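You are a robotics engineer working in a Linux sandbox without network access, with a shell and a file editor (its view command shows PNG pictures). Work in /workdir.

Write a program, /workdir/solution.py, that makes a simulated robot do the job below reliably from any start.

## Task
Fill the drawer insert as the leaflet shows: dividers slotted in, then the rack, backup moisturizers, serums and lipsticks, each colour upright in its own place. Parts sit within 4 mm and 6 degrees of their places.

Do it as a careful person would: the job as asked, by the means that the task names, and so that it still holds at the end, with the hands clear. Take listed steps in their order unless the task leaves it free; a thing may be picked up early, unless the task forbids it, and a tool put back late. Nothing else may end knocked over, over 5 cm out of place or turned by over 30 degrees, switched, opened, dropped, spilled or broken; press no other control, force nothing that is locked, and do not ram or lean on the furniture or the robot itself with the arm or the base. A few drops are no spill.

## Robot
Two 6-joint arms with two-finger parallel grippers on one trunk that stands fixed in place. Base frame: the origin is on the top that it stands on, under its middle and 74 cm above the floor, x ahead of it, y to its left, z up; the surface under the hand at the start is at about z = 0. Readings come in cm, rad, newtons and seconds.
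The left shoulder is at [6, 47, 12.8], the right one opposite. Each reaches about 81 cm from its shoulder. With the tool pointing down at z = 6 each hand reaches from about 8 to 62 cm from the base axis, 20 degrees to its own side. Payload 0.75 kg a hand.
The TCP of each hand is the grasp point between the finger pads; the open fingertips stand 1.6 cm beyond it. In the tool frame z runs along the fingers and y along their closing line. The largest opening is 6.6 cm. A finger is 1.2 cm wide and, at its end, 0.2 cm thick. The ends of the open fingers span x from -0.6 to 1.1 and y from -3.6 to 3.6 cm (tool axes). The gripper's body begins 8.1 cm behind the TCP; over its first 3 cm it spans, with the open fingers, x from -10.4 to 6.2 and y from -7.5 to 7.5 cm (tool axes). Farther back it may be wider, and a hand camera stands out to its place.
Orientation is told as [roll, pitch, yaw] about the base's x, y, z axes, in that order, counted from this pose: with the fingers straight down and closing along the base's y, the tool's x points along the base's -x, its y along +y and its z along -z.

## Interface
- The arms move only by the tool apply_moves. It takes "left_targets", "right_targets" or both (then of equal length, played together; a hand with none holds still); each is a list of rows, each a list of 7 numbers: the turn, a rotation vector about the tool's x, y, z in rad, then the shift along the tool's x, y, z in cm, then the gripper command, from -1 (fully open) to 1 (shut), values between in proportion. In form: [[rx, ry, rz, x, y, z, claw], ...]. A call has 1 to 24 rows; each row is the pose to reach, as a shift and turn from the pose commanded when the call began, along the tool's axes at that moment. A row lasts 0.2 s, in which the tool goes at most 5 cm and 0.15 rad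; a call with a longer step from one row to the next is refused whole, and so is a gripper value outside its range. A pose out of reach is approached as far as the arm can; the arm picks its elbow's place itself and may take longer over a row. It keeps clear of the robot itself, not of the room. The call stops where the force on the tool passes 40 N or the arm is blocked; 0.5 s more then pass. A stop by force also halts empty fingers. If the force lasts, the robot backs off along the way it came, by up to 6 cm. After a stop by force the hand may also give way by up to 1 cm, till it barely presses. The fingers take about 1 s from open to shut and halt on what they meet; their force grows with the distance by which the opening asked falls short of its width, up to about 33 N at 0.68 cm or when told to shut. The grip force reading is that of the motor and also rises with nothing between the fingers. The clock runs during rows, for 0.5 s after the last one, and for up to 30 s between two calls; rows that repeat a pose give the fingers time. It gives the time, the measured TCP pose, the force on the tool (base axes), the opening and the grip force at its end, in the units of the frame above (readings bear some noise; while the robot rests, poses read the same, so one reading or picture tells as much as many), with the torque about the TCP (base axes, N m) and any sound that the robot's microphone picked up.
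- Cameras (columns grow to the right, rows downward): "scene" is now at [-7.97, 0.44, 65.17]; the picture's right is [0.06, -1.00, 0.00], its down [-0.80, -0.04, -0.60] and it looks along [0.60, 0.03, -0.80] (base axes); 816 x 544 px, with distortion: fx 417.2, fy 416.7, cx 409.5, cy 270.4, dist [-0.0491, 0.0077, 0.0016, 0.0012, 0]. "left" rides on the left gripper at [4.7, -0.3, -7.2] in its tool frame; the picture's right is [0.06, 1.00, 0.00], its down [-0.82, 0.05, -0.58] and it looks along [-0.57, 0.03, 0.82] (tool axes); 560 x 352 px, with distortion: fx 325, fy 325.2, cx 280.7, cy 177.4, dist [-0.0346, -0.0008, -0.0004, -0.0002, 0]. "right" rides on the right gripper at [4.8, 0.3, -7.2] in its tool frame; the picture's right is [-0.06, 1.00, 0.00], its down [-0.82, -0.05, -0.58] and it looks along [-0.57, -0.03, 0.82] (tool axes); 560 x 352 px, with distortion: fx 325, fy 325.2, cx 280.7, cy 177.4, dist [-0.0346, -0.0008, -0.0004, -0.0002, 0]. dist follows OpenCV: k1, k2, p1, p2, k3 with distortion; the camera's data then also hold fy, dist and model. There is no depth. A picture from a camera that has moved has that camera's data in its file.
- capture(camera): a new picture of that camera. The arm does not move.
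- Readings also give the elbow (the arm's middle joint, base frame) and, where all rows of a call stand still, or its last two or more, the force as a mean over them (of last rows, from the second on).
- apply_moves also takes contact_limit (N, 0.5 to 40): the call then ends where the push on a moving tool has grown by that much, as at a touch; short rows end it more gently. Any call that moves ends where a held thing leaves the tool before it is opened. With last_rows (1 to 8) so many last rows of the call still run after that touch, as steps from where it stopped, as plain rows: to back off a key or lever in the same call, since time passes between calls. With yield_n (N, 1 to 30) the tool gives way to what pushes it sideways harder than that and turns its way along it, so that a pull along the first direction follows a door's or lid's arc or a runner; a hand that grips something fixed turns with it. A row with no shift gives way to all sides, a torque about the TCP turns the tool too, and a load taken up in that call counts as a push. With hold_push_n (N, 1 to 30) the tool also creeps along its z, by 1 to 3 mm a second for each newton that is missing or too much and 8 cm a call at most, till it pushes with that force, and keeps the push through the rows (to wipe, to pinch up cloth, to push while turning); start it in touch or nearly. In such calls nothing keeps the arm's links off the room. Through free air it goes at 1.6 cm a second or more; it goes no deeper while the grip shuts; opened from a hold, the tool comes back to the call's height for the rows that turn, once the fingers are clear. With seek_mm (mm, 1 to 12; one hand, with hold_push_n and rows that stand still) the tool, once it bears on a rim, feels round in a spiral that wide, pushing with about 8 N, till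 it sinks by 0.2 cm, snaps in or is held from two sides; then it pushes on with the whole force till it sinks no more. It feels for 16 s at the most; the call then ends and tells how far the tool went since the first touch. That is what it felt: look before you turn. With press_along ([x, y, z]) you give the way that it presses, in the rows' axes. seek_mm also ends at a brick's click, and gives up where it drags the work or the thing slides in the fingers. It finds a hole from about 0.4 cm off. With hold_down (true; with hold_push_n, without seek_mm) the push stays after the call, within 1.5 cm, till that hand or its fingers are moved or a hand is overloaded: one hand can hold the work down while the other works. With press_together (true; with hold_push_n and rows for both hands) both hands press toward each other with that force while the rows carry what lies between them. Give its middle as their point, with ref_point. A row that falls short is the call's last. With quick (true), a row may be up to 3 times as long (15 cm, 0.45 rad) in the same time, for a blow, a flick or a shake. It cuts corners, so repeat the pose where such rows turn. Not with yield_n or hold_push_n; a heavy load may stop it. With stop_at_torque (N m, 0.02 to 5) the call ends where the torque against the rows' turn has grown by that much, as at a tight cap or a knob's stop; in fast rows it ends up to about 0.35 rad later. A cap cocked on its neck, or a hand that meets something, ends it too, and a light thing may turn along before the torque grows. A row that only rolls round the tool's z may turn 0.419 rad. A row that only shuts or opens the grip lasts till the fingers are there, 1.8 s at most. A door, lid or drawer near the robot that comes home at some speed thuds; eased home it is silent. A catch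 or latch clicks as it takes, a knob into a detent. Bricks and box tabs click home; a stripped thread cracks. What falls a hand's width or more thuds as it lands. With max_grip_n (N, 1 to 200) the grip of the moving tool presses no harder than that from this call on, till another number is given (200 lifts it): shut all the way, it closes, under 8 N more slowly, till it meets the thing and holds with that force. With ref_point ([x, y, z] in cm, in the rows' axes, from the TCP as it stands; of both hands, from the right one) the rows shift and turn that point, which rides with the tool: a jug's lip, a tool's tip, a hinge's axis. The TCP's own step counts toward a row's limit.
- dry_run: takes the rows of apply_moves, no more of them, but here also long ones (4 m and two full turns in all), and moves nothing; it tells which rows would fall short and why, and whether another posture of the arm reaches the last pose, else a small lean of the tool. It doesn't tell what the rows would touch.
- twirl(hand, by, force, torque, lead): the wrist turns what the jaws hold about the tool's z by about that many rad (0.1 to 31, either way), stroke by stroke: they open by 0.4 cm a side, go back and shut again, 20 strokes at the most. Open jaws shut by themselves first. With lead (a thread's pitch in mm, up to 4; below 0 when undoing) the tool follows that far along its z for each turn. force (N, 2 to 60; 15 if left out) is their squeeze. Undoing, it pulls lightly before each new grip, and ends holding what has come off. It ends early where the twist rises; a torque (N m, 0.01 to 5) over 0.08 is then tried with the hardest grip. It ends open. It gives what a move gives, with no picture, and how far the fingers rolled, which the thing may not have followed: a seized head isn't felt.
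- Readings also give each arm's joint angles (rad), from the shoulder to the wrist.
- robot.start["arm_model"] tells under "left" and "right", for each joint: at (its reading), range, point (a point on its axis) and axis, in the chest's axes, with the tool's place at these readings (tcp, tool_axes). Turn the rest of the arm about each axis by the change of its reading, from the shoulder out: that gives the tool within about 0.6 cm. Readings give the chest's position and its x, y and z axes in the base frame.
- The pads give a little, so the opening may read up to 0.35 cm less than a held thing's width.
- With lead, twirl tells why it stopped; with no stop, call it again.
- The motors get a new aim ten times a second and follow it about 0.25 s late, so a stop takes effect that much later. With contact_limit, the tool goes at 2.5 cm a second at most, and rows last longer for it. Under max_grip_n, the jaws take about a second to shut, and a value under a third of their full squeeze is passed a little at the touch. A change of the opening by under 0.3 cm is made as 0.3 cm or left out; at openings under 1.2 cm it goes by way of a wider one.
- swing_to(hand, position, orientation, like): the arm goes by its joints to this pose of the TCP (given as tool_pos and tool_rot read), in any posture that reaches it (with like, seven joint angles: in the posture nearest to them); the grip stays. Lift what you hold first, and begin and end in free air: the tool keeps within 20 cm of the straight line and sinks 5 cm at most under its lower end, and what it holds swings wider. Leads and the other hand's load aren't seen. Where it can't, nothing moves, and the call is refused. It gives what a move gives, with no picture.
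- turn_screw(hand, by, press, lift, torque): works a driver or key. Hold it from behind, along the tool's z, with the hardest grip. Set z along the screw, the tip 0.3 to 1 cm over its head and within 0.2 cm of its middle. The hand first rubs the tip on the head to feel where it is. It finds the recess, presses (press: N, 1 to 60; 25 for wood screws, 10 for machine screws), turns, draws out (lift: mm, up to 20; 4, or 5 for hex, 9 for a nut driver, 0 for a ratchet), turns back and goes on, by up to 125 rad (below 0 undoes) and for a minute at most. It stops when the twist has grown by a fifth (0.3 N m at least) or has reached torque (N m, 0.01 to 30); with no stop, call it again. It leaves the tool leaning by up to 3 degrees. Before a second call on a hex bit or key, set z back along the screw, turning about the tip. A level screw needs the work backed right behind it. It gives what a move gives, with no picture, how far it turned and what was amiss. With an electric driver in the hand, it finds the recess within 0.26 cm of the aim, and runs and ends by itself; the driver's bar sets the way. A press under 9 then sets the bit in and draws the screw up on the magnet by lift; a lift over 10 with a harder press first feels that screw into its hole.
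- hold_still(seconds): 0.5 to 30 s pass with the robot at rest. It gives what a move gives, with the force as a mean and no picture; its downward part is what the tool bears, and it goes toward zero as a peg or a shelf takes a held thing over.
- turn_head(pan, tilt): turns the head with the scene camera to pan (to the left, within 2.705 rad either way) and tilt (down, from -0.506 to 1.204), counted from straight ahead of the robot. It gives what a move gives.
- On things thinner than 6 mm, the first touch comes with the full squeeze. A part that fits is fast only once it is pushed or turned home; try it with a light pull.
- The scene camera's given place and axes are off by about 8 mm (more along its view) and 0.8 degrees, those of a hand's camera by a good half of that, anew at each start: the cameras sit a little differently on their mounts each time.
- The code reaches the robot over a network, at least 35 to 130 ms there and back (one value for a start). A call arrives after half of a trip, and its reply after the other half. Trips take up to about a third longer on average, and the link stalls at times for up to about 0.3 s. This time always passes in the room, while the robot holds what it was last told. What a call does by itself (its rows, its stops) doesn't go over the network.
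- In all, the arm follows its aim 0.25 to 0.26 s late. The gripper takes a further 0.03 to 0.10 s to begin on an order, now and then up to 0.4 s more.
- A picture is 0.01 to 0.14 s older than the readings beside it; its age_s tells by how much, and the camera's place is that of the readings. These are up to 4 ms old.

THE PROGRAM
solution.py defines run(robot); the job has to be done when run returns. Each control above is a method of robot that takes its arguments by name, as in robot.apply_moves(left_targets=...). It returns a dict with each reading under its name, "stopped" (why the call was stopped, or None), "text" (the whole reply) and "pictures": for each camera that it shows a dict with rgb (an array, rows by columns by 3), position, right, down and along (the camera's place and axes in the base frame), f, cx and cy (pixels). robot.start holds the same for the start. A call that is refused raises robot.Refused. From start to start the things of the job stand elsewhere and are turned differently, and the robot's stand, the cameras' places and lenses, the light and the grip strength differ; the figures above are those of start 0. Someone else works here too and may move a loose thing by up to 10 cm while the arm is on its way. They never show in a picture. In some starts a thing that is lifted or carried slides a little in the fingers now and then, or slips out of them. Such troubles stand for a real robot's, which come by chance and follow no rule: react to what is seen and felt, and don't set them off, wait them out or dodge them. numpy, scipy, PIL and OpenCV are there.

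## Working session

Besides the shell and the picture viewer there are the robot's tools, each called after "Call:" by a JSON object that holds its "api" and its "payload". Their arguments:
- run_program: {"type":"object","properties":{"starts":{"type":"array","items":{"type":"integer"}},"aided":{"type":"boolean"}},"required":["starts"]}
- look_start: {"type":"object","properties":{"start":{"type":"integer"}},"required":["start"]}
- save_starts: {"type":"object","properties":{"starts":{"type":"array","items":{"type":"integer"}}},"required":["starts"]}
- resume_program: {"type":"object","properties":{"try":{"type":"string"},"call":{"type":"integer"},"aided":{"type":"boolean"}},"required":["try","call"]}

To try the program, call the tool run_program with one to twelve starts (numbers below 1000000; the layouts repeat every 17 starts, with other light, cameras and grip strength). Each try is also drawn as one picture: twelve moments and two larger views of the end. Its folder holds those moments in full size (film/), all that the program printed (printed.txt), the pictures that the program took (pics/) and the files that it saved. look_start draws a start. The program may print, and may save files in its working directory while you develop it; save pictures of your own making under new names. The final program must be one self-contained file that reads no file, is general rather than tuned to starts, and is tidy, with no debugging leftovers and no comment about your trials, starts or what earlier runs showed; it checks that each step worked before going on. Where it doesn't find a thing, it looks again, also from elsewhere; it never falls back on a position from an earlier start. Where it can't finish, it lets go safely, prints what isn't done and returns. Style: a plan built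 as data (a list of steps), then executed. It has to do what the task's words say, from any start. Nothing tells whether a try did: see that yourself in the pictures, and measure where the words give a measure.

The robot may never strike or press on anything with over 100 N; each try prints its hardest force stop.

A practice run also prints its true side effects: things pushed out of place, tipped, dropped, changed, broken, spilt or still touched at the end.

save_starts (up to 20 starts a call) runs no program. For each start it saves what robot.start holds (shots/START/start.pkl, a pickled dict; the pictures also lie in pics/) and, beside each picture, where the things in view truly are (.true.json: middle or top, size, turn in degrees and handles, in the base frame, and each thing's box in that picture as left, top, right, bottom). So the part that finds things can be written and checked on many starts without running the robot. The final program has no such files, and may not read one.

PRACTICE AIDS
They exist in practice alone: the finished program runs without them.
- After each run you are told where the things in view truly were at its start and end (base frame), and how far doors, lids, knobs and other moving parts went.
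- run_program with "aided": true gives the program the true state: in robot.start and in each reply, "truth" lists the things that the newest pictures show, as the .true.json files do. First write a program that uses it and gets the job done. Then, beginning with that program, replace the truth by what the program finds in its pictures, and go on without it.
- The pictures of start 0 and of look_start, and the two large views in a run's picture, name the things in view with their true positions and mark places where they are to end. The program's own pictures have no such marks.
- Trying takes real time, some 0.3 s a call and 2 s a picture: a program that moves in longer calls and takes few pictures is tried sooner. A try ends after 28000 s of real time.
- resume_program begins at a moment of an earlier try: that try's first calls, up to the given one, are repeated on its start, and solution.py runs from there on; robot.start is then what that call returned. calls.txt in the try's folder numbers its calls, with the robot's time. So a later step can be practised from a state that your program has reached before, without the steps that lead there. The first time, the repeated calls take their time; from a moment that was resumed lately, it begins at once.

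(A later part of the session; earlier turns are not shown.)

```bash
cd /workdir; cat src/h_world.py src/c_beliefs.py src/b_r_things.py
```

```text
# ----------------------------------------------------------------------------
# The world as the robot believes it to be
# ----------------------------------------------------------------------------

HEAD_DOUBT = spread(0.9, 0.013)
SHOT_DOUBT = spread(0.025, 0.001)
SHOTS_KEPT, SEARCH_ROUNDS = 20, 4
# The support of a thing's edges below which it is taken not to be there, and above which it surely is.
LEAST_SUPPORT, GOOD_SUPPORT = 0.33, 0.5
# How many points of its edges put a thing in plain sight.
PLAIN_SIGHT = 20
# The most that earlier views may count for which way round a thing is, in edge points.
SUREST = 25.0

Match = namedtuple('Match', 'sound merit support T beliefs')


class Thing(Frame):
    def __init__(self, beliefs, name, kind):
        super().__init__(beliefs, shape=KINDS[kind].build(name))
        self.name, self.kind, self.found, self.placed = name, kind, False, None
        self.doubted, self.last_doubt, self.sureness = False, (self.middle, 1.0), 0.0

    @property
    def middle(self):
        return apply(self.T, self.shape.middle)

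    @property
    def fallen(self):
        """Whether it is a divider or the rack, and lies on its side."""
        return bool(KINDS[self.kind].turns) and abs(self.T[2, 1]) > 0.7

    def put(self, T):
        """Takes another pose, with the same doubt."""
        self.local = squared(self.local @ inverse(self.T) @ T)


class World:
    def __init__(self, robot):
        self.robot, self.beliefs, self.random = robot, Beliefs(), np.random.default_rng(0)
        self.arms = {side: Arm(robot, self.beliefs, side) for side in SHOULDERS}
        self.things = {name: Thing(self.beliefs, name, kind) for name, kind in INVENTORY}
        self.mat, self.insert, self.rack = (self.things[name] for name in ('mat', 'insert', 'rack'))
        self.head, self.unexplored, self.room = Frame(self.beliefs), True, pose((36.0, 0.0, 0.0))
        self.shots, self.barred, self.asked = [Frame(self.beliefs) for _ in range(SHOTS_KEPT)], [], {}

    def forget(self, beliefs):
        self.beliefs.restore(beliefs)
        for thing in self.things.values():
            thing.found, thing.doubted, thing.sureness = False, False, 0.0

    def other(self, arm):
        return next(other for other in self.arms.values() if other is not arm)

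    def known(self, without=()):
        return [thing for thing in self.things.values() if thing.found and thing not in without]

    def resting(self, without=()):
        return self.known([self.mat, *without, *(arm.load for arm in self.arms.values())])

    def in_doubt(self):
        return [thing for thing in self.resting() if thing.doubted]

    def of_kind(self, kind):
        return [thing for thing in self.things.values() if thing.kind == kind]

    def skins(self, without=()):
        """Points all over the things that rest on the table or the mat."""
        return np.concatenate([apply(t.T, t.shape.skin(0.25)) for t in self.resting(without)] + [[(0.0, 0.0, -9.0)]])

    def ground(self, xy):
        """The height of the table, the mat or the insert's floor at these places."""
        level = np.zeros(len(xy))
        for thing, half, height in ((self.mat, MAT_HALF, MAT_HEIGHT), (self.insert, INNER, FLOOR)):
            if thing.found:
                T = thing.T
                level[np.all(np.abs((xy - T[:2, 3]) @ T[:2, :2]) < half, 1)] = T[2, 3] + height
        return level

    @property
    def wall(self):
        return self.room[1, 3] + WALL

    def fixtures(self):
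        return [Placed(shape, self.room) for shape in FURNITURE] + [Placed(shape, pose()) for shape in FEET]

    def aim_head(self, pan, tilt):
        self.robot.turn_head(pan=pan, tilt=tilt)
        self.robot.hold_still(seconds=0.5)
        self.head.reset(told_pose(self.robot.capture(camera='scene')['pictures']['scene']), HEAD_DOUBT)

    def look(self, *cameras):
        views = []
        for camera in cameras:
            picture = self.robot.capture(camera=camera)['pictures'][camera]
            note('PIC', camera, '-')  #DBG
            self.shots.append(self.shots.pop(0))
            self.shots[-1].reset(pose(), SHOT_DOUBT, self.arms[camera].camera if camera in self.arms else self.head)
            views.append(View(picture, self.shots[-1], camera, {side: (arm.q, arm.gap) for side, arm in self.arms.items()}))
        return views

    def scene(self, view, without=()):
        """The placed shapes that a view shows: the things first."""
        shapes = [Placed(thing.shape, thing.T) for thing in self.known(without)]
        shapes += [Placed(TABLE, self.room)] + self.fixtures()
        for side, (q, gap) in view.postures.items():
            arm = self.arms[side]
            tool = view.T @ inverse(arm.camera.local) if side == view.camera else arm.tool_at(q)
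            shapes += arm_parts(side, q + arm.joints.local, tool, gap)
        return shapes

    def fit(self, views, things, rounds=3, tries=1):
        """Fits things to views; of several tries the best is kept."""
        pairs, before, results = list(product(views, things)), self.beliefs.save(), []
        for seed in range(tries):
            self.beliefs.restore(before)
            fit = Fit(self.beliefs, pairs, self.scene, rounds, seed)
            results.append((fit.support()[0], fit, self.beliefs.save()))
        _, fit, after = max(results, key=lambda result: result[0])
        self.beliefs.restore(after)
        return fit

    def weigh(self, views, thing, others, guesses):
        """Fits a thing from each guess (pose, doubt) and keeps the first, unless another is clearly better.

        Returns the support of its edges."""
        before, results = self.beliefs.save(), []
        for T, doubt in guesses:
            self.beliefs.restore(before)
            thing.put(T)
            thing.loosen(doubt)
            fit = self.fit(views, dict.fromkeys([thing, *others]))
            note('WATCH', thing.name, '/'.join('%.2f(%d)' % fit.support(thing, v) for v in views), 'all %.2f' % fit.support()[0], 'moved', norm(fit.moved))  #DBG
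            results.append((fit.merit(thing, 0.3 + 0.03 * bool(results)), fit.support(thing)[0], self.beliefs.save()))
        _, support, after = max(results, key=lambda result: result[0])
        self.beliefs.restore(after if support > 0.7 * LEAST_SUPPORT else before)
        return support

    def support(self, views, thing, step=3.0):
        """For points on a thing's visible edges, how well the views bear them out where the thing is believed to be."""
        each = [np.zeros(0)]
        for edges in (Edges(view, thing, self.scene(view), step) for view in views):
            if len(edges):
                edges.search(4)
                each.append(edges.support())
        return np.concatenate(each)

    def judge(self, views, thing, least):
        """Doubts a thing whose place is in plain sight but doesn't show it. Where it was doubted before, less will do."""
        each, (where, then) = self.support(views, thing), thing.last_doubt
        if len(each) >= PLAIN_SIGHT and each.mean() < (least if norm(thing.middle - where) > 1.0 else min(least, 0.6 * then)):
            note('ASTRAY', thing.name, each.mean(), len(each))  #DBG
            thing.doubted, thing.last_doubt = True, (thing.middle, each.mean())

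    def review(self, views):
        for thing in self.resting():
            if not thing.placed and thing.kind not in HOLDERS:
                self.judge(views, thing, LEAST_SUPPORT)

    def check_way_round(self, thing, views):
        """Turns a thing end for end, and a fallen one also over, if these and earlier views fit better so. Tells if it did."""
        pivot, merits = pose(thing.shape.middle * UP), []
        flips = [(1, 1, 1), (-1, -1, 1)] + [(1, -1, -1), (-1, 1, -1)] * int(thing.fallen)
        choices = [thing.local @ pivot @ pose(R=np.diag(flip)) @ inverse(pivot) for flip in flips]
        for thing.local in choices:
            merits.append(np.sum(self.support(views, thing, 1.0) - 0.45))
        note('SEARCH', 'WAY', thing.name, np.round(merits, 1), thing.sureness)  #DBG
        merits[0] += thing.sureness
        second, best = np.argsort(merits)[-2:]
        thing.local, thing.sureness = choices[best], min(merits[best] - merits[second], SUREST)
        return best > 0

    def _rest_doubt(self, thing, T, propped):
        """How far a thing may be from a guess: if it lies level, or if it is propped up."""
        corners, size = apply(T, thing.shape.skin(2.0))[:, :2], thing.shape.radius
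        yaw, tilt = min(0.25, 0.8 / size), min(0.25, 0.4 * (1 + propped) / size)
        if propped or np.ptp(self.ground(np.r_[corners + 0.4, corners - 0.4])) > 0.1:
            doubt = spread(0.4, (tilt, tilt, yaw))
        else:
            doubt = spread((0.4, 0.4, 0.03), (0.004, 0.004, yaw))
        if thing.kind == 'rack' and not propped:
            doubt[:3, :3] += np.outer(T[:3, 0], T[:3, 0]) * (0.3 * HOLE_PITCH) ** 2
        return doubt

    def fit_mat(self, views, T):
        """The mat's edges are rounded, so they aren't allowed to correct the cameras."""
        before, self.mat.found = self.beliefs.save(), True
        self.mat.reset(T, spread((0.8, 2.5, 0.0), (0.0, 0.0, 0.02)))
        support = self.fit(views, [self.mat], 4).support()[0]
        T = self.mat.T
        self.beliefs.restore(before)
        self.mat.reset(T, spread(0.0, 0.0))
        self.mat.found, self.room = support > 0.15, pose(T[:3, 3])
        note('SEARCH', 'mat', T[:2, 3], support)  #DBG

    def _search_holder(self, holder, views, evidences):
        """A holder is easiest to find together with its dividers, as long as none has been taken out."""
        filled = not any(thing.placed for thing in self.of_kind(HOLDERS[holder.kind].holds))
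        bare, holder.shape = holder.shape, holder_shape(HOLDERS[holder.kind], filled)
        self._search(holder, views, evidences)
        holder.shape = bare

    def _free_slots(self, thing):
        slots = [self.things[name].T @ pose((0, y, 0)) for name, holder in HOLDERS.items()
                 if holder.holds == thing.kind and self.things[name].found for y in holder.slots]
        return [T for T in slots if all(norm(other.T[:3, 3] - T[:3, 3]) > 1.5 for other in self.of_kind(thing.kind) if other.found)]

    def _search(self, thing, views, evidences, askew=False):
        """Looks for one thing. Of the likely poses, the one whose colours and edges fit best is taken.

        With askew it may lean on other things, and a divider or the rack may have fallen over."""
        kind = KINDS[thing.kind]
        kind = kind._replace(stances=[UPRIGHT]) if kind.turns and not askew else kind
        search = Search(thing.shape, kind, evidences, self.ground, self.random)
        before, results, taken = self.beliefs.save(), [], cKDTree(self.skins([thing]))

        def attempt(T, propped=False, expected=False):
            self.beliefs.restore(before)
            doubt = self._rest_doubt(thing, T, propped)
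            thing.reset(T, doubt)
            support, count = self.fit(views, [thing], tries=3 if thing in (self.insert, self.rack) else 1).support()
            thing.unpin(T, doubt)
            gain, area = search.score(thing.T)
            if np.mean(taken.query(apply(thing.T, thing.shape.skin(1.0)), distance_upper_bound=0.4)[0] < 0.4) > 0.4:
                support = gain = 0.0
            elif expected and norm(offset(thing.T, T)[:3]) < 0.8:
                gain = max(gain, 0.2 * area)
            rate = gain / max(area, 1.0)
            merit = 0.3 * gain + (support - 0.3) * count * np.clip(0.4 + 3 * rate, 0.2, 1.0)
            sound = count >= 12 and rate > 0.02 and support + 0.25 * min(rate, 1.0) > 0.6 or count >= 100 and support > 0.75
            note('ATTEMPT', thing.name, apply(T, thing.shape.middle), thing.middle, thing.T[2, 2], heading(thing.T[:3, 0] + thing.T[:3, 2]), support, count, rate, merit)  #DBG
            results.append(Match(sound, merit - (propped + thing.fallen) * (0.04 * abs(merit) + 6), support, thing.T, self.beliefs.save()))
            results.sort(key=lambda match: -match.merit - 6 * match.sound)

        thing.found = True
        for T in self._free_slots(thing):
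            attempt(T, expected=True)
        for _ in range(SEARCH_ROUNDS):
            least = 0.5 * search.score(search.poses[0])[0]
            likely = search.poses[:1] + [T for T in search.poses[1:4] if search.score(T)[0] >= least]
            for T in likely:
                attempt(T)
            for T in search.twins(results[0].T):
                attempt(T)
            if askew and least > 0 and results[0].support < 0.65:
                for T in likely[:3]:
                    attempt(search.askew(T), propped=True)
                for T in search.twins(results[0].T):
                    attempt(T, propped=True)
            if least <= 0 or results[0].sound and results[0].support > GOOD_SUPPORT:
                break
            search.dismiss(likely)
        T = results[0].T
        if thing is self.insert:
            results.clear()
        if not results or results[0].support < 0.55:
            attempt(T, propped=True)
        best = results[0]
        thing.found, thing.doubted = best.sound, best.sound and best.support < GOOD_SUPPORT
        self.beliefs.restore(best.beliefs if thing.found else before)
        note('SEARCH', thing.name, thing.found, thing.middle, f'tilt {np.degrees(angle_between(thing.T[:3, 2], UP)):.0f} sup {best.support:.2f}', np.round([r[1] for r in results]))  #DBG

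    def find(self, things, views, askew=False):
        """Looks for things all over the table. Returns those that weren't found."""
        for thing in things:
            thing.found, thing.placed, thing.sureness = False, None, 0.0
        evidences = None
        for thing in things:
            evidences = evidences or [Evidence(view, self.scene(view)) for view in views]
            if thing is self.mat:
                self.fit_mat(views, Search(thing.shape, KINDS['mat'], evidences, self.ground, self.random).poses[0])
            elif thing.kind in HOLDERS:
                self._search_holder(thing, views, evidences)
            else:
                self._search(thing, views, evidences, askew and thing is not self.insert)
            if thing in (self.mat, self.insert):
                evidences = None
            elif thing.found:
                for evidence in evidences:
                    evidence.add(Placed(thing.shape, thing.T))
        return [thing for thing in things if not thing.found]
# ----------------------------------------------------------------------------
# Uncertain frames: arms, cameras and things share one covariance
# ----------------------------------------------------------------------------


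class Beliefs:
    def __init__(self):
        self.frames, self.cov = [], np.zeros((0, 0))

    def enrol(self, frame):
        self.frames.append(frame)
        self.cov = np.pad(self.cov, (0, 6))
        return slice(len(self.cov) - 6, len(self.cov))

    def correct(self, change):
        for frame in self.frames:
            if change[frame.slot].any():
                frame.correct(change[frame.slot])

    def observe(self, J, miss, noise):
        """Takes in that J times the change of the states is miss, give or take noise (a covariance)."""
        gain = self.cov @ J.T @ np.linalg.inv(J @ self.cov @ J.T + noise)
        self.cov = self.cov - gain @ J @ self.cov
        self.cov = (self.cov + self.cov.T) / 2
        self.correct(gain @ miss)

    def save(self):
        return self.cov.copy(), [(frame.parent, frame.local) for frame in self.frames]

    def restore(self, saved):
        self.cov = saved[0].copy()
        for frame, (parent, local) in zip(self.frames, saved[1]):
            frame.parent, frame.local = parent, local

    def doubt(self, frame, base=None):
        """The covariance of a frame's pose, in the base axes, as seen from another frame."""
        J = frame.jacobian()
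        if base is not None:
            J = J - lever(frame.T[:3, 3] - base.T[:3, 3]) @ base.jacobian()
        return J @ self.cov @ J.T


class Frame:
    """A pose relative to a parent frame. Its state is a nudge in the parent's axes."""

    def __init__(self, beliefs, parent=None, local=None, doubt=None, shape=None):
        self.beliefs, self.parent, self.shape = beliefs, parent, shape
        self.local = pose() if local is None else local
        self.slot = beliefs.enrol(self)
        if doubt is not None:
            self.loosen(doubt)

    @property
    def T(self):
        return self.local if self.parent is None else self.parent.T @ self.local

    def correct(self, change):
        self.local = nudged(self.local, change)

    def _inherited(self, parent):
        if parent is None:
            return np.zeros((6, len(self.beliefs.cov))), np.eye(6)
        T = parent.T
        return lever(self.T[:3, 3] - T[:3, 3]) @ parent.jacobian(), np.kron(np.eye(2), T[:3, :3])

    def jacobian(self):
        """How the frame is nudged in the base axes by the states of all frames."""
        J, axes = self._inherited(self.parent)
        J[:, self.slot] += axes
        return J

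    def loosen(self, doubt):
        self.beliefs.cov[self.slot, self.slot] += doubt

    def fade(self, kept, doubt):
        """Keeps only a share of what is known, and draws the rest anew from doubt."""
        cov = self.beliefs.cov
        cov[self.slot] *= kept
        cov[:, self.slot] *= kept
        self.loosen((1 - kept ** 2) * doubt)

    def reset(self, local, doubt, parent=None):
        self.parent, self.local = parent, local
        self.fade(0.0, doubt)

    def unpin(self, guess, doubt):
        """Takes back a guess of the place on the table. It came from the cameras, so it says nothing about them."""
        self.beliefs.observe(self.jacobian()[:2], (guess - self.T)[:2, 3], -1.03 * doubt[:2, :2])

    def attach(self, parent):
        """From now on the frame rides with this parent, or rests if there is none."""
        inherited, axes = self._inherited(parent)
        change = np.eye(len(self.beliefs.cov))
        change[self.slot] = axes.T @ (self.jacobian() - inherited)
        self.beliefs.cov = change @ self.beliefs.cov @ change.T
        self.local, self.parent = squared(self.T if parent is None else inverse(parent.T) @ self.T), parent


# A stance is a way to rest on a level surface: the turn from upright, and the origin's height.
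Stance = namedtuple('Stance', 'R lift')
UPRIGHT = Stance(np.eye(3), 0.0)


def lying(radius):
    return Stance(rot_y(np.pi / 2), radius)


def flat(half):
    return [Stance(rot_x(s * np.pi / 2), half) for s in (1, -1)]


# build makes the shape from a name; turns counts the yaws that look alike (0 for round things).
Kind = namedtuple('Kind', 'build stances turns')
KINDS = {
    'mat': Kind(lambda name: mat_shape(), [UPRIGHT], 2),
    'insert': Kind(lambda name: insert_shape(), [UPRIGHT], 1),
    'rack': Kind(lambda name: rack_shape(), [UPRIGHT, *flat(RACK_HALF[1])], 2),
    'long divider': Kind(lambda name: divider_shape(LONG_HALF, SHORT_GROOVES, True), [UPRIGHT, *flat(DIVIDER_HALF)], 2),
    'short divider': Kind(lambda name: divider_shape(SHORT_HALF, SHORT_NOTCHES, False), [UPRIGHT, *flat(DIVIDER_HALF)], 1),
    'long holder': Kind(lambda name: holder_shape(HOLDERS[name]), [UPRIGHT], 2),
    'short holder': Kind(lambda name: holder_shape(HOLDERS[name]), [UPRIGHT], 2),
    'jar': Kind(jar_shape, [UPRIGHT, lying(2.7)], 0),
    'serum': Kind(serum_shape, [UPRIGHT, lying(1.79)], 0),
    'lipstick': Kind(lipstick_shape, [UPRIGHT, lying(0.92)], 0),
}

# The leaflet's colours, from left to right.
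JARS = ('white', 'blue', 'pink', 'green')
SERUMS = ('brown', 'black', 'yellow', 'teal')
LIPSTICKS = ('red', 'pink', 'orange', 'purple', 'black')

# The names and kinds of all things, large ones first.
INVENTORY = ([(kind, kind) for kind in ('mat', 'insert', 'rack')]
             + [(f'{c} jar', 'jar') for c in JARS]
             + [(kind, kind) for kind in HOLDERS] + [(f'long divider {k}', 'long divider') for k in (1, 2)]
             + [(f'short divider {k}', 'short divider') for k in (1, 2, 3)]
             + [(f'{c} serum', 'serum') for c in SERUMS] + [(f'{c} lipstick', 'lipstick') for c in LIPSTICKS])
```

```bash
cd /workdir; cat src/i_motion.py src/g_arm.py src/k_a_places.py
```

```text
# ----------------------------------------------------------------------------
# Getting about without touching anything
# ----------------------------------------------------------------------------

TALLEST = 11.0
ARM_GAP = 3.5
WRIST_REACH = 59.3
ELBOW_ROOM = 5.0


class Obstacles:
    """Distances from points to the things that stand around. Where one is missing, it may be anywhere."""

    def __init__(self, world, without=()):
        points = world.skins(without)
        self.world, self.tree, self.top = world, cKDTree(points), points[:, 2].max()
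        self.fixed = cKDTree(np.concatenate([apply(T, shape.skin(1.0)) for shape, T in world.fixtures()]))

    def clearance(self, points, most=2.5):
        near = points[points[:, 2] < self.top + most]
        return min(self.tree.query(near, distance_upper_bound=most)[0].min(initial=most), self.fixture_clearance(points, most + 0.3) - 0.3)

    def fixture_clearance(self, points, most):
        to_wall = self.world.wall + 0.3 - points[:, 1].max()
        return float(min(most, to_wall, self.fixed.query(points, distance_upper_bound=most)[0].min()))

    def headroom(self, points):
        """How far the points are above the ground, or above all that may stand there unseen."""
        if self.world.unexplored:
            return float(points[:, 2].min() - TALLEST)
        low = points[points[:, 2] < points[:, 2].min() + 2.0]
        return float(np.min(low[:, 2] - self.world.ground(low[:, :2])))


def elbow_excess(world, arm, q):
    """By how much the upper arm leans back too far towards the wall."""
    room = world.wall - ELBOW_ROOM - SHOULDERS[arm.side][1]
    return max(0.0, -np.arcsin(min(1.0, room / (UPPER_ARM[2] * max(-np.sin(q[0]), 0.01)))) - q[1])


def off_wall(world, arm, q):
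    return q + elbow_excess(world, arm, q) * np.array([0, 1, -1, 0, 0, 0])


def reachable(world, arm, q, margin=0.03):
    return leeway(q) > margin and q[2] < 2.8 and not elbow_excess(world, arm, q)


def raised(arm, q, rise):
    """The joints for the tool that much higher; it gives way towards the shoulder where the reach ends."""
    T = shifted(arm.tool_at(q), rise * UP)
    w = T[:3, 3] - WRIST * T[:3, 2] - SHOULDERS[arm.side]
    reach = max(WRIST_REACH, norm(w - rise * UP))
    excess = max(0.0, np.hypot(w[0], w[1]) - np.sqrt(max(reach ** 2 - w[2] ** 2, 1.0)))
    return np.clip(arm.solve(shifted(T, -excess * unit(w * [1, 1, 0]))), JOINT_LOW, JOINT_HIGH)


def descent(arm, q):
    """The last of the way down to these joints."""
    return [raised(arm, q, 4.5), raised(arm, q, 2.5), q + RUN_UP, q + RUN_UP / 2, q]


def moving_points(arm, q, whole=False):
    """Points on the arm and on what it holds."""
    points = [arm.skin(q, whole=whole)]
    if arm.load is not None:
        points.append(apply(arm.tool_at(q) @ arm.load.local, arm.load.shape.skin(0.6)))
    return np.concatenate(points)


class Sweep:
    """The room that an arm takes up at some joint readings."""

    def __init__(self, arm, qs):
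        self.tree = cKDTree(np.concatenate([moving_points(arm, q, whole=True)[::2] for q in qs]))

    def distance(self, arm, qs):
        """How near the other arm comes to it along a path."""
        return min(self.tree.query(moving_points(arm, q, whole=True)[::3], distance_upper_bound=8.0)[0].min() for q in qs)


def route(world, arm, goal):
    """The lowest clear path to these joints: straight up, across by the joints, and straight down.

    A divider goes high over everything, since it easily swings in the fingers."""
    obstacles = Obstacles(world)

    def room(q):
        points = moving_points(arm, q)
        return min(obstacles.clearance(points), obstacles.headroom(points))

    def climb(q, level):
        rise = level - moving_points(arm, q)[:, 2].min()
        return [q] + [off_wall(world, arm, raised(arm, q, rise * t)) for t in eased(int(rise / 3.0 + 2.0)) if rise > 0.5]

    low = arm.load is not None and not arm.load.kind.endswith('divider')
    for level in (0.0, 5.0, 7.5) * low + (TALLEST, 13.5, 16.0, 20.0, 25.0, 31.0):
        up, down = climb(arm.q, level), climb(goal, level)
        across = [up[-1]] + [off_wall(world, arm, q) for q in arm.sweep(down[-1], up[-1])]
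        probes = [(a + b) / 2 for a, b in zip(across, across[1:])] + across
        if all(room(q) > 1.8 for q in probes) and all(room(q) > min(room(way[0]) - 0.2, 1.0) for way in (up, down) for q in way):
            return up[1:] + (across if len(up) > 1 else across[1:]) + (down[::-1] if len(down) > 1 else [])
    raise OutOfReach(f'no clear way for the {arm.side} arm')


def travel(world, arm, goal, ahead=()):
    """Takes an arm to these joints. The other one first makes way for that, and for the joints that lie ahead."""
    path = route(world, arm, goal)
    other = world.other(arm)
    if Sweep(other, [other.q]).distance(arm, path + list(ahead)) < ARM_GAP:
        rest(world, other)
    if Sweep(other, [other.q]).distance(arm, path + list(ahead)) < 0.5 * ARM_GAP:
        raise OutOfReach('the arms are in the way of each other')
    if not arm.can_follow(path + list(ahead)):
        raise OutOfReach(f'the {arm.side} arm has no room to get there')
    arm.sag = 0.5 * arm.sag
    arm.follow(path)


def outward(arm, p, lean=0.0, turn=0.0):
    """A tool pose that faces away from the shoulder, with the fingers leaning outward."""
    return pose(p, rot_z(heading(p - SHOULDERS[arm.side]) + turn) @ rot_y(-lean) @ TOOL_DOWN)


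def rest_joints(arm):
    return backward(arm.side, outward(arm, SHOULDERS[arm.side] * [1.0, 0.9, 0.0] + [17.0, 0.0, 28.0]))


def rest(world, arm):
    if norm(arm.q - rest_joints(arm)) > 0.2:
        arm.follow(route(world, arm, rest_joints(arm)))


def viewpoints(world, arm, target, distance, tilt, turn):
    """Joints at which the hand's camera looks at a point, about so far tilted from straight down."""
    obstacles, target = Obstacles(world), np.asarray(target, float)
    for more, share in product((0.0, 0.15, 0.3), (1.0, 0.6)):
        R = outward(arm, target, tilt + more - angle_between(arm.camera.local[:3, 2], UP), turn * share)[:3, :3]
        camera = pose(R=R) @ arm.camera.local
        for reach in distance * np.array([1.0, 1.1, 0.9, 1.2, 1.35]):
            q = arm.solve(pose(target - reach * camera[:3, 2] - camera[:3, 3], R))
            if reachable(world, arm, q, 0.05):
                points = arm.skin(q)
                if obstacles.headroom(points) > 2.0 and obstacles.clearance(points, 4.0) >= 4.0:
                    yield q
# ----------------------------------------------------------------------------
# Moving an arm
# ----------------------------------------------------------------------------

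FOOT_DOUBT = spread((0.55, 0.3, 0.15), (0.003, 0.005, 0.007))
JOINT_DOUBT = spread((0.009, 0.007, 0.006), (0.04, 0.03, 0.045))
FLEX_DOUBT = spread(0.1, 0.004)
FLEX_REACH = 1.0
MOUNT_DOUBT = spread((0.35, 0.35, 0.45), 0.006)

# Friction: how far a joint's aim has to lead it, upward and downward.
LEAD_UP = np.array([0.003, 0.006, 0.008, 0.002, 0.004, 0.003])
LEAD_DOWN = np.array([-0.003, -0.02, -0.006, -0.002, -0.005, -0.003])
LEAD_REST = (LEAD_UP + LEAD_DOWN) / 2
STILL = 0.002
# Coming from here, each joint has taken up its friction in the way that it does on the way down.
RUN_UP = np.array([0.01, -0.035, -0.02, 0.01, 0.055, 0.012])
ROWS_PER_CALL, ROW_SHIFT, ROW_TURN = 24, 4.0, 0.12
WRIGGLES = 4.5


class Trouble(Exception):
    """Something didn't go as planned; the step may be tried again."""


class OutOfReach(Trouble):
    """The arm can't take up a pose."""


class Arm:
    def __init__(self, robot, beliefs, side):
        self.robot, self.side, self.sign = robot, side, np.sign(SHOULDERS[side][1])
        self.joints = Joints(Frame(beliefs, None, pose(SHOULDERS[side]), FOOT_DOUBT), side, JOINT_DOUBT)
        self.tool = Frame(beliefs, self.joints, doubt=FLEX_DOUBT)
        mount = inverse(read_pose(robot.start, side)) @ told_pose(robot.start['pictures'][side])
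        self.camera = Frame(beliefs, self.tool, mount, MOUNT_DOUBT)
        self.fingers = {s: Frame(beliefs, self.tool, shape=shape) for s, shape in FINGERS.items()}
        self.read(robot.start)
        self.aim, self.sag, self.claw, self.load, self.grip = self.q, np.zeros(6), -1.0, None, None

    @property
    def q(self):
        return self.joints.q

    def read(self, reply):
        for frame in self.camera.beliefs.frames:
            if frame.parent is self.camera:
                frame.attach(None)
        q = backward(self.side, read_pose(reply, self.side))
        kept = np.exp(-norm(q - self.q) / FLEX_REACH)
        self.tool.local = nudged(pose(), kept * offset(self.tool.local, pose()))
        self.tool.fade(kept, FLEX_DOUBT)
        self.joints.q = q
        self.gap, self.force = reply[self.side + '_finger_gap'], np.array(reply[self.side + '_ft_force'])
        for s, finger in self.fingers.items():
            finger.local = finger_pose(s, self.gap)

    def tool_at(self, q):
        """Where the tool truly is at these joint readings."""
        return self.joints.at(q) @ self.tool.local

    def solve(self, T):
        """The joint readings at which the tool truly is at T."""
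        return self.joints.solve(T @ inverse(self.tool.local))

    def parts(self, q=None, gap=None):
        q = self.q if q is None else q
        return arm_parts(self.side, q + self.joints.local, self.tool_at(q), self.gap if gap is None else gap)

    def skin(self, q, gap=None, whole=False):
        """Points on the hand and the forearm, or on the whole arm."""
        upper, fore, _ = links(self.side, q + self.joints.local)
        parts = [apply(self.tool_at(q), hand_skin(self.gap if gap is None else gap)), apply(fore, LIMBS[1].skin(2.0))]
        return np.concatenate(parts + [apply(upper, LIMBS[0].skin(2.0))] * whole)

    def _row(self, start, aim):
        T = inverse(forward(self.side, start)) @ forward(self.side, aim)
        return np.r_[rot_log(T[:3, :3]), T[:3, 3], self.claw].tolist()

    def _send(self, aims):
        """Plays joint aims as rows, in as few calls as the limits allow."""
        aims = list(aims)
        while aims:
            start, rows = self.aim, []
            while aims and len(rows) < ROWS_PER_CALL and (not rows or norm(rows[-1][:3]) < 2.2):
                step = offset(forward(self.side, aims[0]), forward(self.side, self.aim))
                share = 1 / np.ceil(max(norm(step[:3]) / ROW_SHIFT, norm(step[3:]) / ROW_TURN, 1))
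                self.aim = aims.pop(0) if share == 1 else self.aim + share * (aims[0] - self.aim)
                rows.append(self._row(start, self.aim))
            try:
                reply = self.robot.apply_moves(**{self.side + '_targets': rows})
            except self.robot.Refused as refusal:
                self.aim = start
                raise Trouble(f'a move of the {self.side} arm was refused: {refusal}')
            self.read(reply)
            note('move', self.side, len(rows), self.aim, self.q, self.gap, self.force, reply['stopped'], reply['text'])  #DBG
            if reply['stopped']:
                self.aim = self.q
                raise Trouble(f'the {self.side} arm was stopped: {reply["stopped"]}')
            if 'out of reach' in reply['text']:
                self.aim = self.q + LEAD_REST
                raise OutOfReach(f'the {self.side} arm fell short')

    def can_follow(self, path):
        """Asks the robot whether the arm gets along a path without meeting the robot's own body."""
        rows, last, ending = [], np.zeros(3), np.arange(len(path))[-5:]
        for k in np.union1d(np.linspace(0, len(path) - 1, ROWS_PER_CALL - len(ending)).astype(int), ending):
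            row = self._row(self.aim, path[k])
            last = min((row[:3] - turns * 2 * np.pi * unit(row[:3]) for turns in (0, 1)), key=lambda w: norm(w - last))
            rows.append(last.tolist() + row[3:])
        try:
            reply = self.robot.dry_run(**{self.side + '_targets': rows})
        except self.robot.Refused:
            return True
        note('DRY', self.side, reply['text'][:300].replace('\n', ' '))  #DBG
        return 'would meet the robot' not in reply['text']

    def follow(self, path):
        """Follows a path of joint readings, with the aims leading by the joints' friction and sag."""
        aims, anchor, lead = [], self.q.copy(), LEAD_REST.copy()
        for q in path:
            change = q - anchor
            pull = np.clip(change / STILL, -1, 1)
            moving = np.abs(pull) == 1
            lead = np.where(moving | (np.abs(lead - LEAD_REST) < (LEAD_UP - LEAD_REST) * 0.999),
                            LEAD_REST + pull * (LEAD_UP - LEAD_REST), lead)
            anchor = np.where(moving, q, anchor)
            aims.append(q + lead + self.sag)
        self._send(aims)

    def approach(self, T, learn):
        """Comes down to a pose in free air, always in the same way; a share of the miss is put down to sag."""
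        q = self.solve(T)
        self.follow(self.sweep(q + RUN_UP) + [q + share * RUN_UP for share in (1.0, 0.7, 0.45, 0.25, 0.1, 0.0)])
        self.sag = np.clip(self.sag + learn * (q - self.q), -0.03, 0.03)

    def line(self, T, pace):
        """A straight, eased path of the tool, at about pace cm a row."""
        start = self.tool.T
        step = offset(T, start)
        count = int(np.ceil(max(norm(step[:3]), 25 * norm(step[3:])) / pace + 0.5))
        return [self.solve(nudged(start, step * t)) for t in eased(count)]

    def wriggle(self, T, radius):
        """A slow path of the tool that winds around the straight one."""
        start, t = self.tool.T, np.arange(1, ROWS_PER_CALL + 1) / ROWS_PER_CALL
        turn, width = 2 * np.pi * WRIGGLES * t, radius * np.clip(np.minimum(8 * t, 7 - 8 * t), 0, 1)
        asides = np.c_[np.cos(turn), np.sin(turn), 0 * t] * width[:, None]
        return [self.solve(shifted(nudged(start, offset(T, start) * min(1.1 * share, 1)), aside)) for share, aside in zip(t, asides)]

    def sweep(self, q, start=None):
        """An eased path by the joints."""
        start = self.q if start is None else start
        poses = [forward(self.side, start + t * (q - start)) for t in np.linspace(0, 1, 7)]
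        steps = np.array([offset(b, a) for a, b in zip(poses, poses[1:])])
        length = np.sum(np.maximum(np.linalg.norm(steps[:, :3], axis=1) / ROW_SHIFT, np.linalg.norm(steps[:, 3:], axis=1) / ROW_TURN))
        return [start + t * (q - start) for t in eased(int(1.15 * length + 2.5))]

    def lift(self, rise):
        self.follow(self.line(withdrawn(self.tool.T, rise), 1.0))

    def set_gap(self, gap):
        self.claw = float(np.clip(1 - 2 * gap / FULL_GAP, -1, 1))
        self._send([self.aim] * 2)


def withdrawn(tool, distance):
    """A tool pose moved up along the faces of its fingers."""
    return shifted(tool, distance * unit(UP - tool[2, 1] * tool[:3, 1]))


def eased(count):
    """Shares of a way, in steps that grow at first and shrink at last."""
    speed = np.minimum(np.minimum(np.arange(count) + 1, count - np.arange(count)), 3)
    return np.cumsum(speed) / speed.sum()


# ----------------------------------------------------------------------------
# Where the leaflet puts the parts
# ----------------------------------------------------------------------------

CELLS = (10.65, 3.55, -3.55, -10.65)
LONG_ROWS, SHORT_ROW, JAR_ROW, SERUM_ROW, RACK_ROW = (2.81, -3.18), 2.74, 6.25, -0.16, -6.85
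ACROSS = rot_z(np.pi / 2)


class Place(namedtuple('Place', 'base seat entry')):
    """A thing's pose in the frame of a base, and the height above it at which the thing first meets walls."""

    def at(self, rise):
        return self.base.T @ shifted(self.seat, rise * UP)


def in_insert(world, x, y, R=None):
    return Place(world.insert, pose((x, y, SEAT), R), RIM - SEAT)


def in_rack(world, hole):
    return Place(world.rack, pose((hole * HOLE_PITCH, 0.0, HOLE_FLOOR)), RACK_HEIGHT - HOLE_FLOOR)


def in_holder(world, kind):
    """The slots for a divider: in both bars of its own holder, and for a short one also in either bar of the long holder."""
    places = []
    for name, holder in HOLDERS.items():
        if world.things[name].found and (kind == holder.holds or kind == 'short divider'):
            middles = (0.0,) if kind == holder.holds else (holder.bars, -holder.bars)
            places += [Place(world.things[name], pose((x, y, 0.0), rot_z(yaw)), HOLDER_HEIGHT)
                       for x, y, yaw in product(middles, holder.slots, (0.0, np.pi)[:3 - KINDS[kind].turns])]
    return places


def on_mat(world, T):
    return Place(world.mat, inverse(world.mat.T) @ T, 0.0)


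def is_free(world, thing, place):
    return cKDTree(world.skins([thing, place.base])).query(apply(place.at(0.0), thing.shape.skin(0.6)), distance_upper_bound=1.0)[0].min() > 0.6
```

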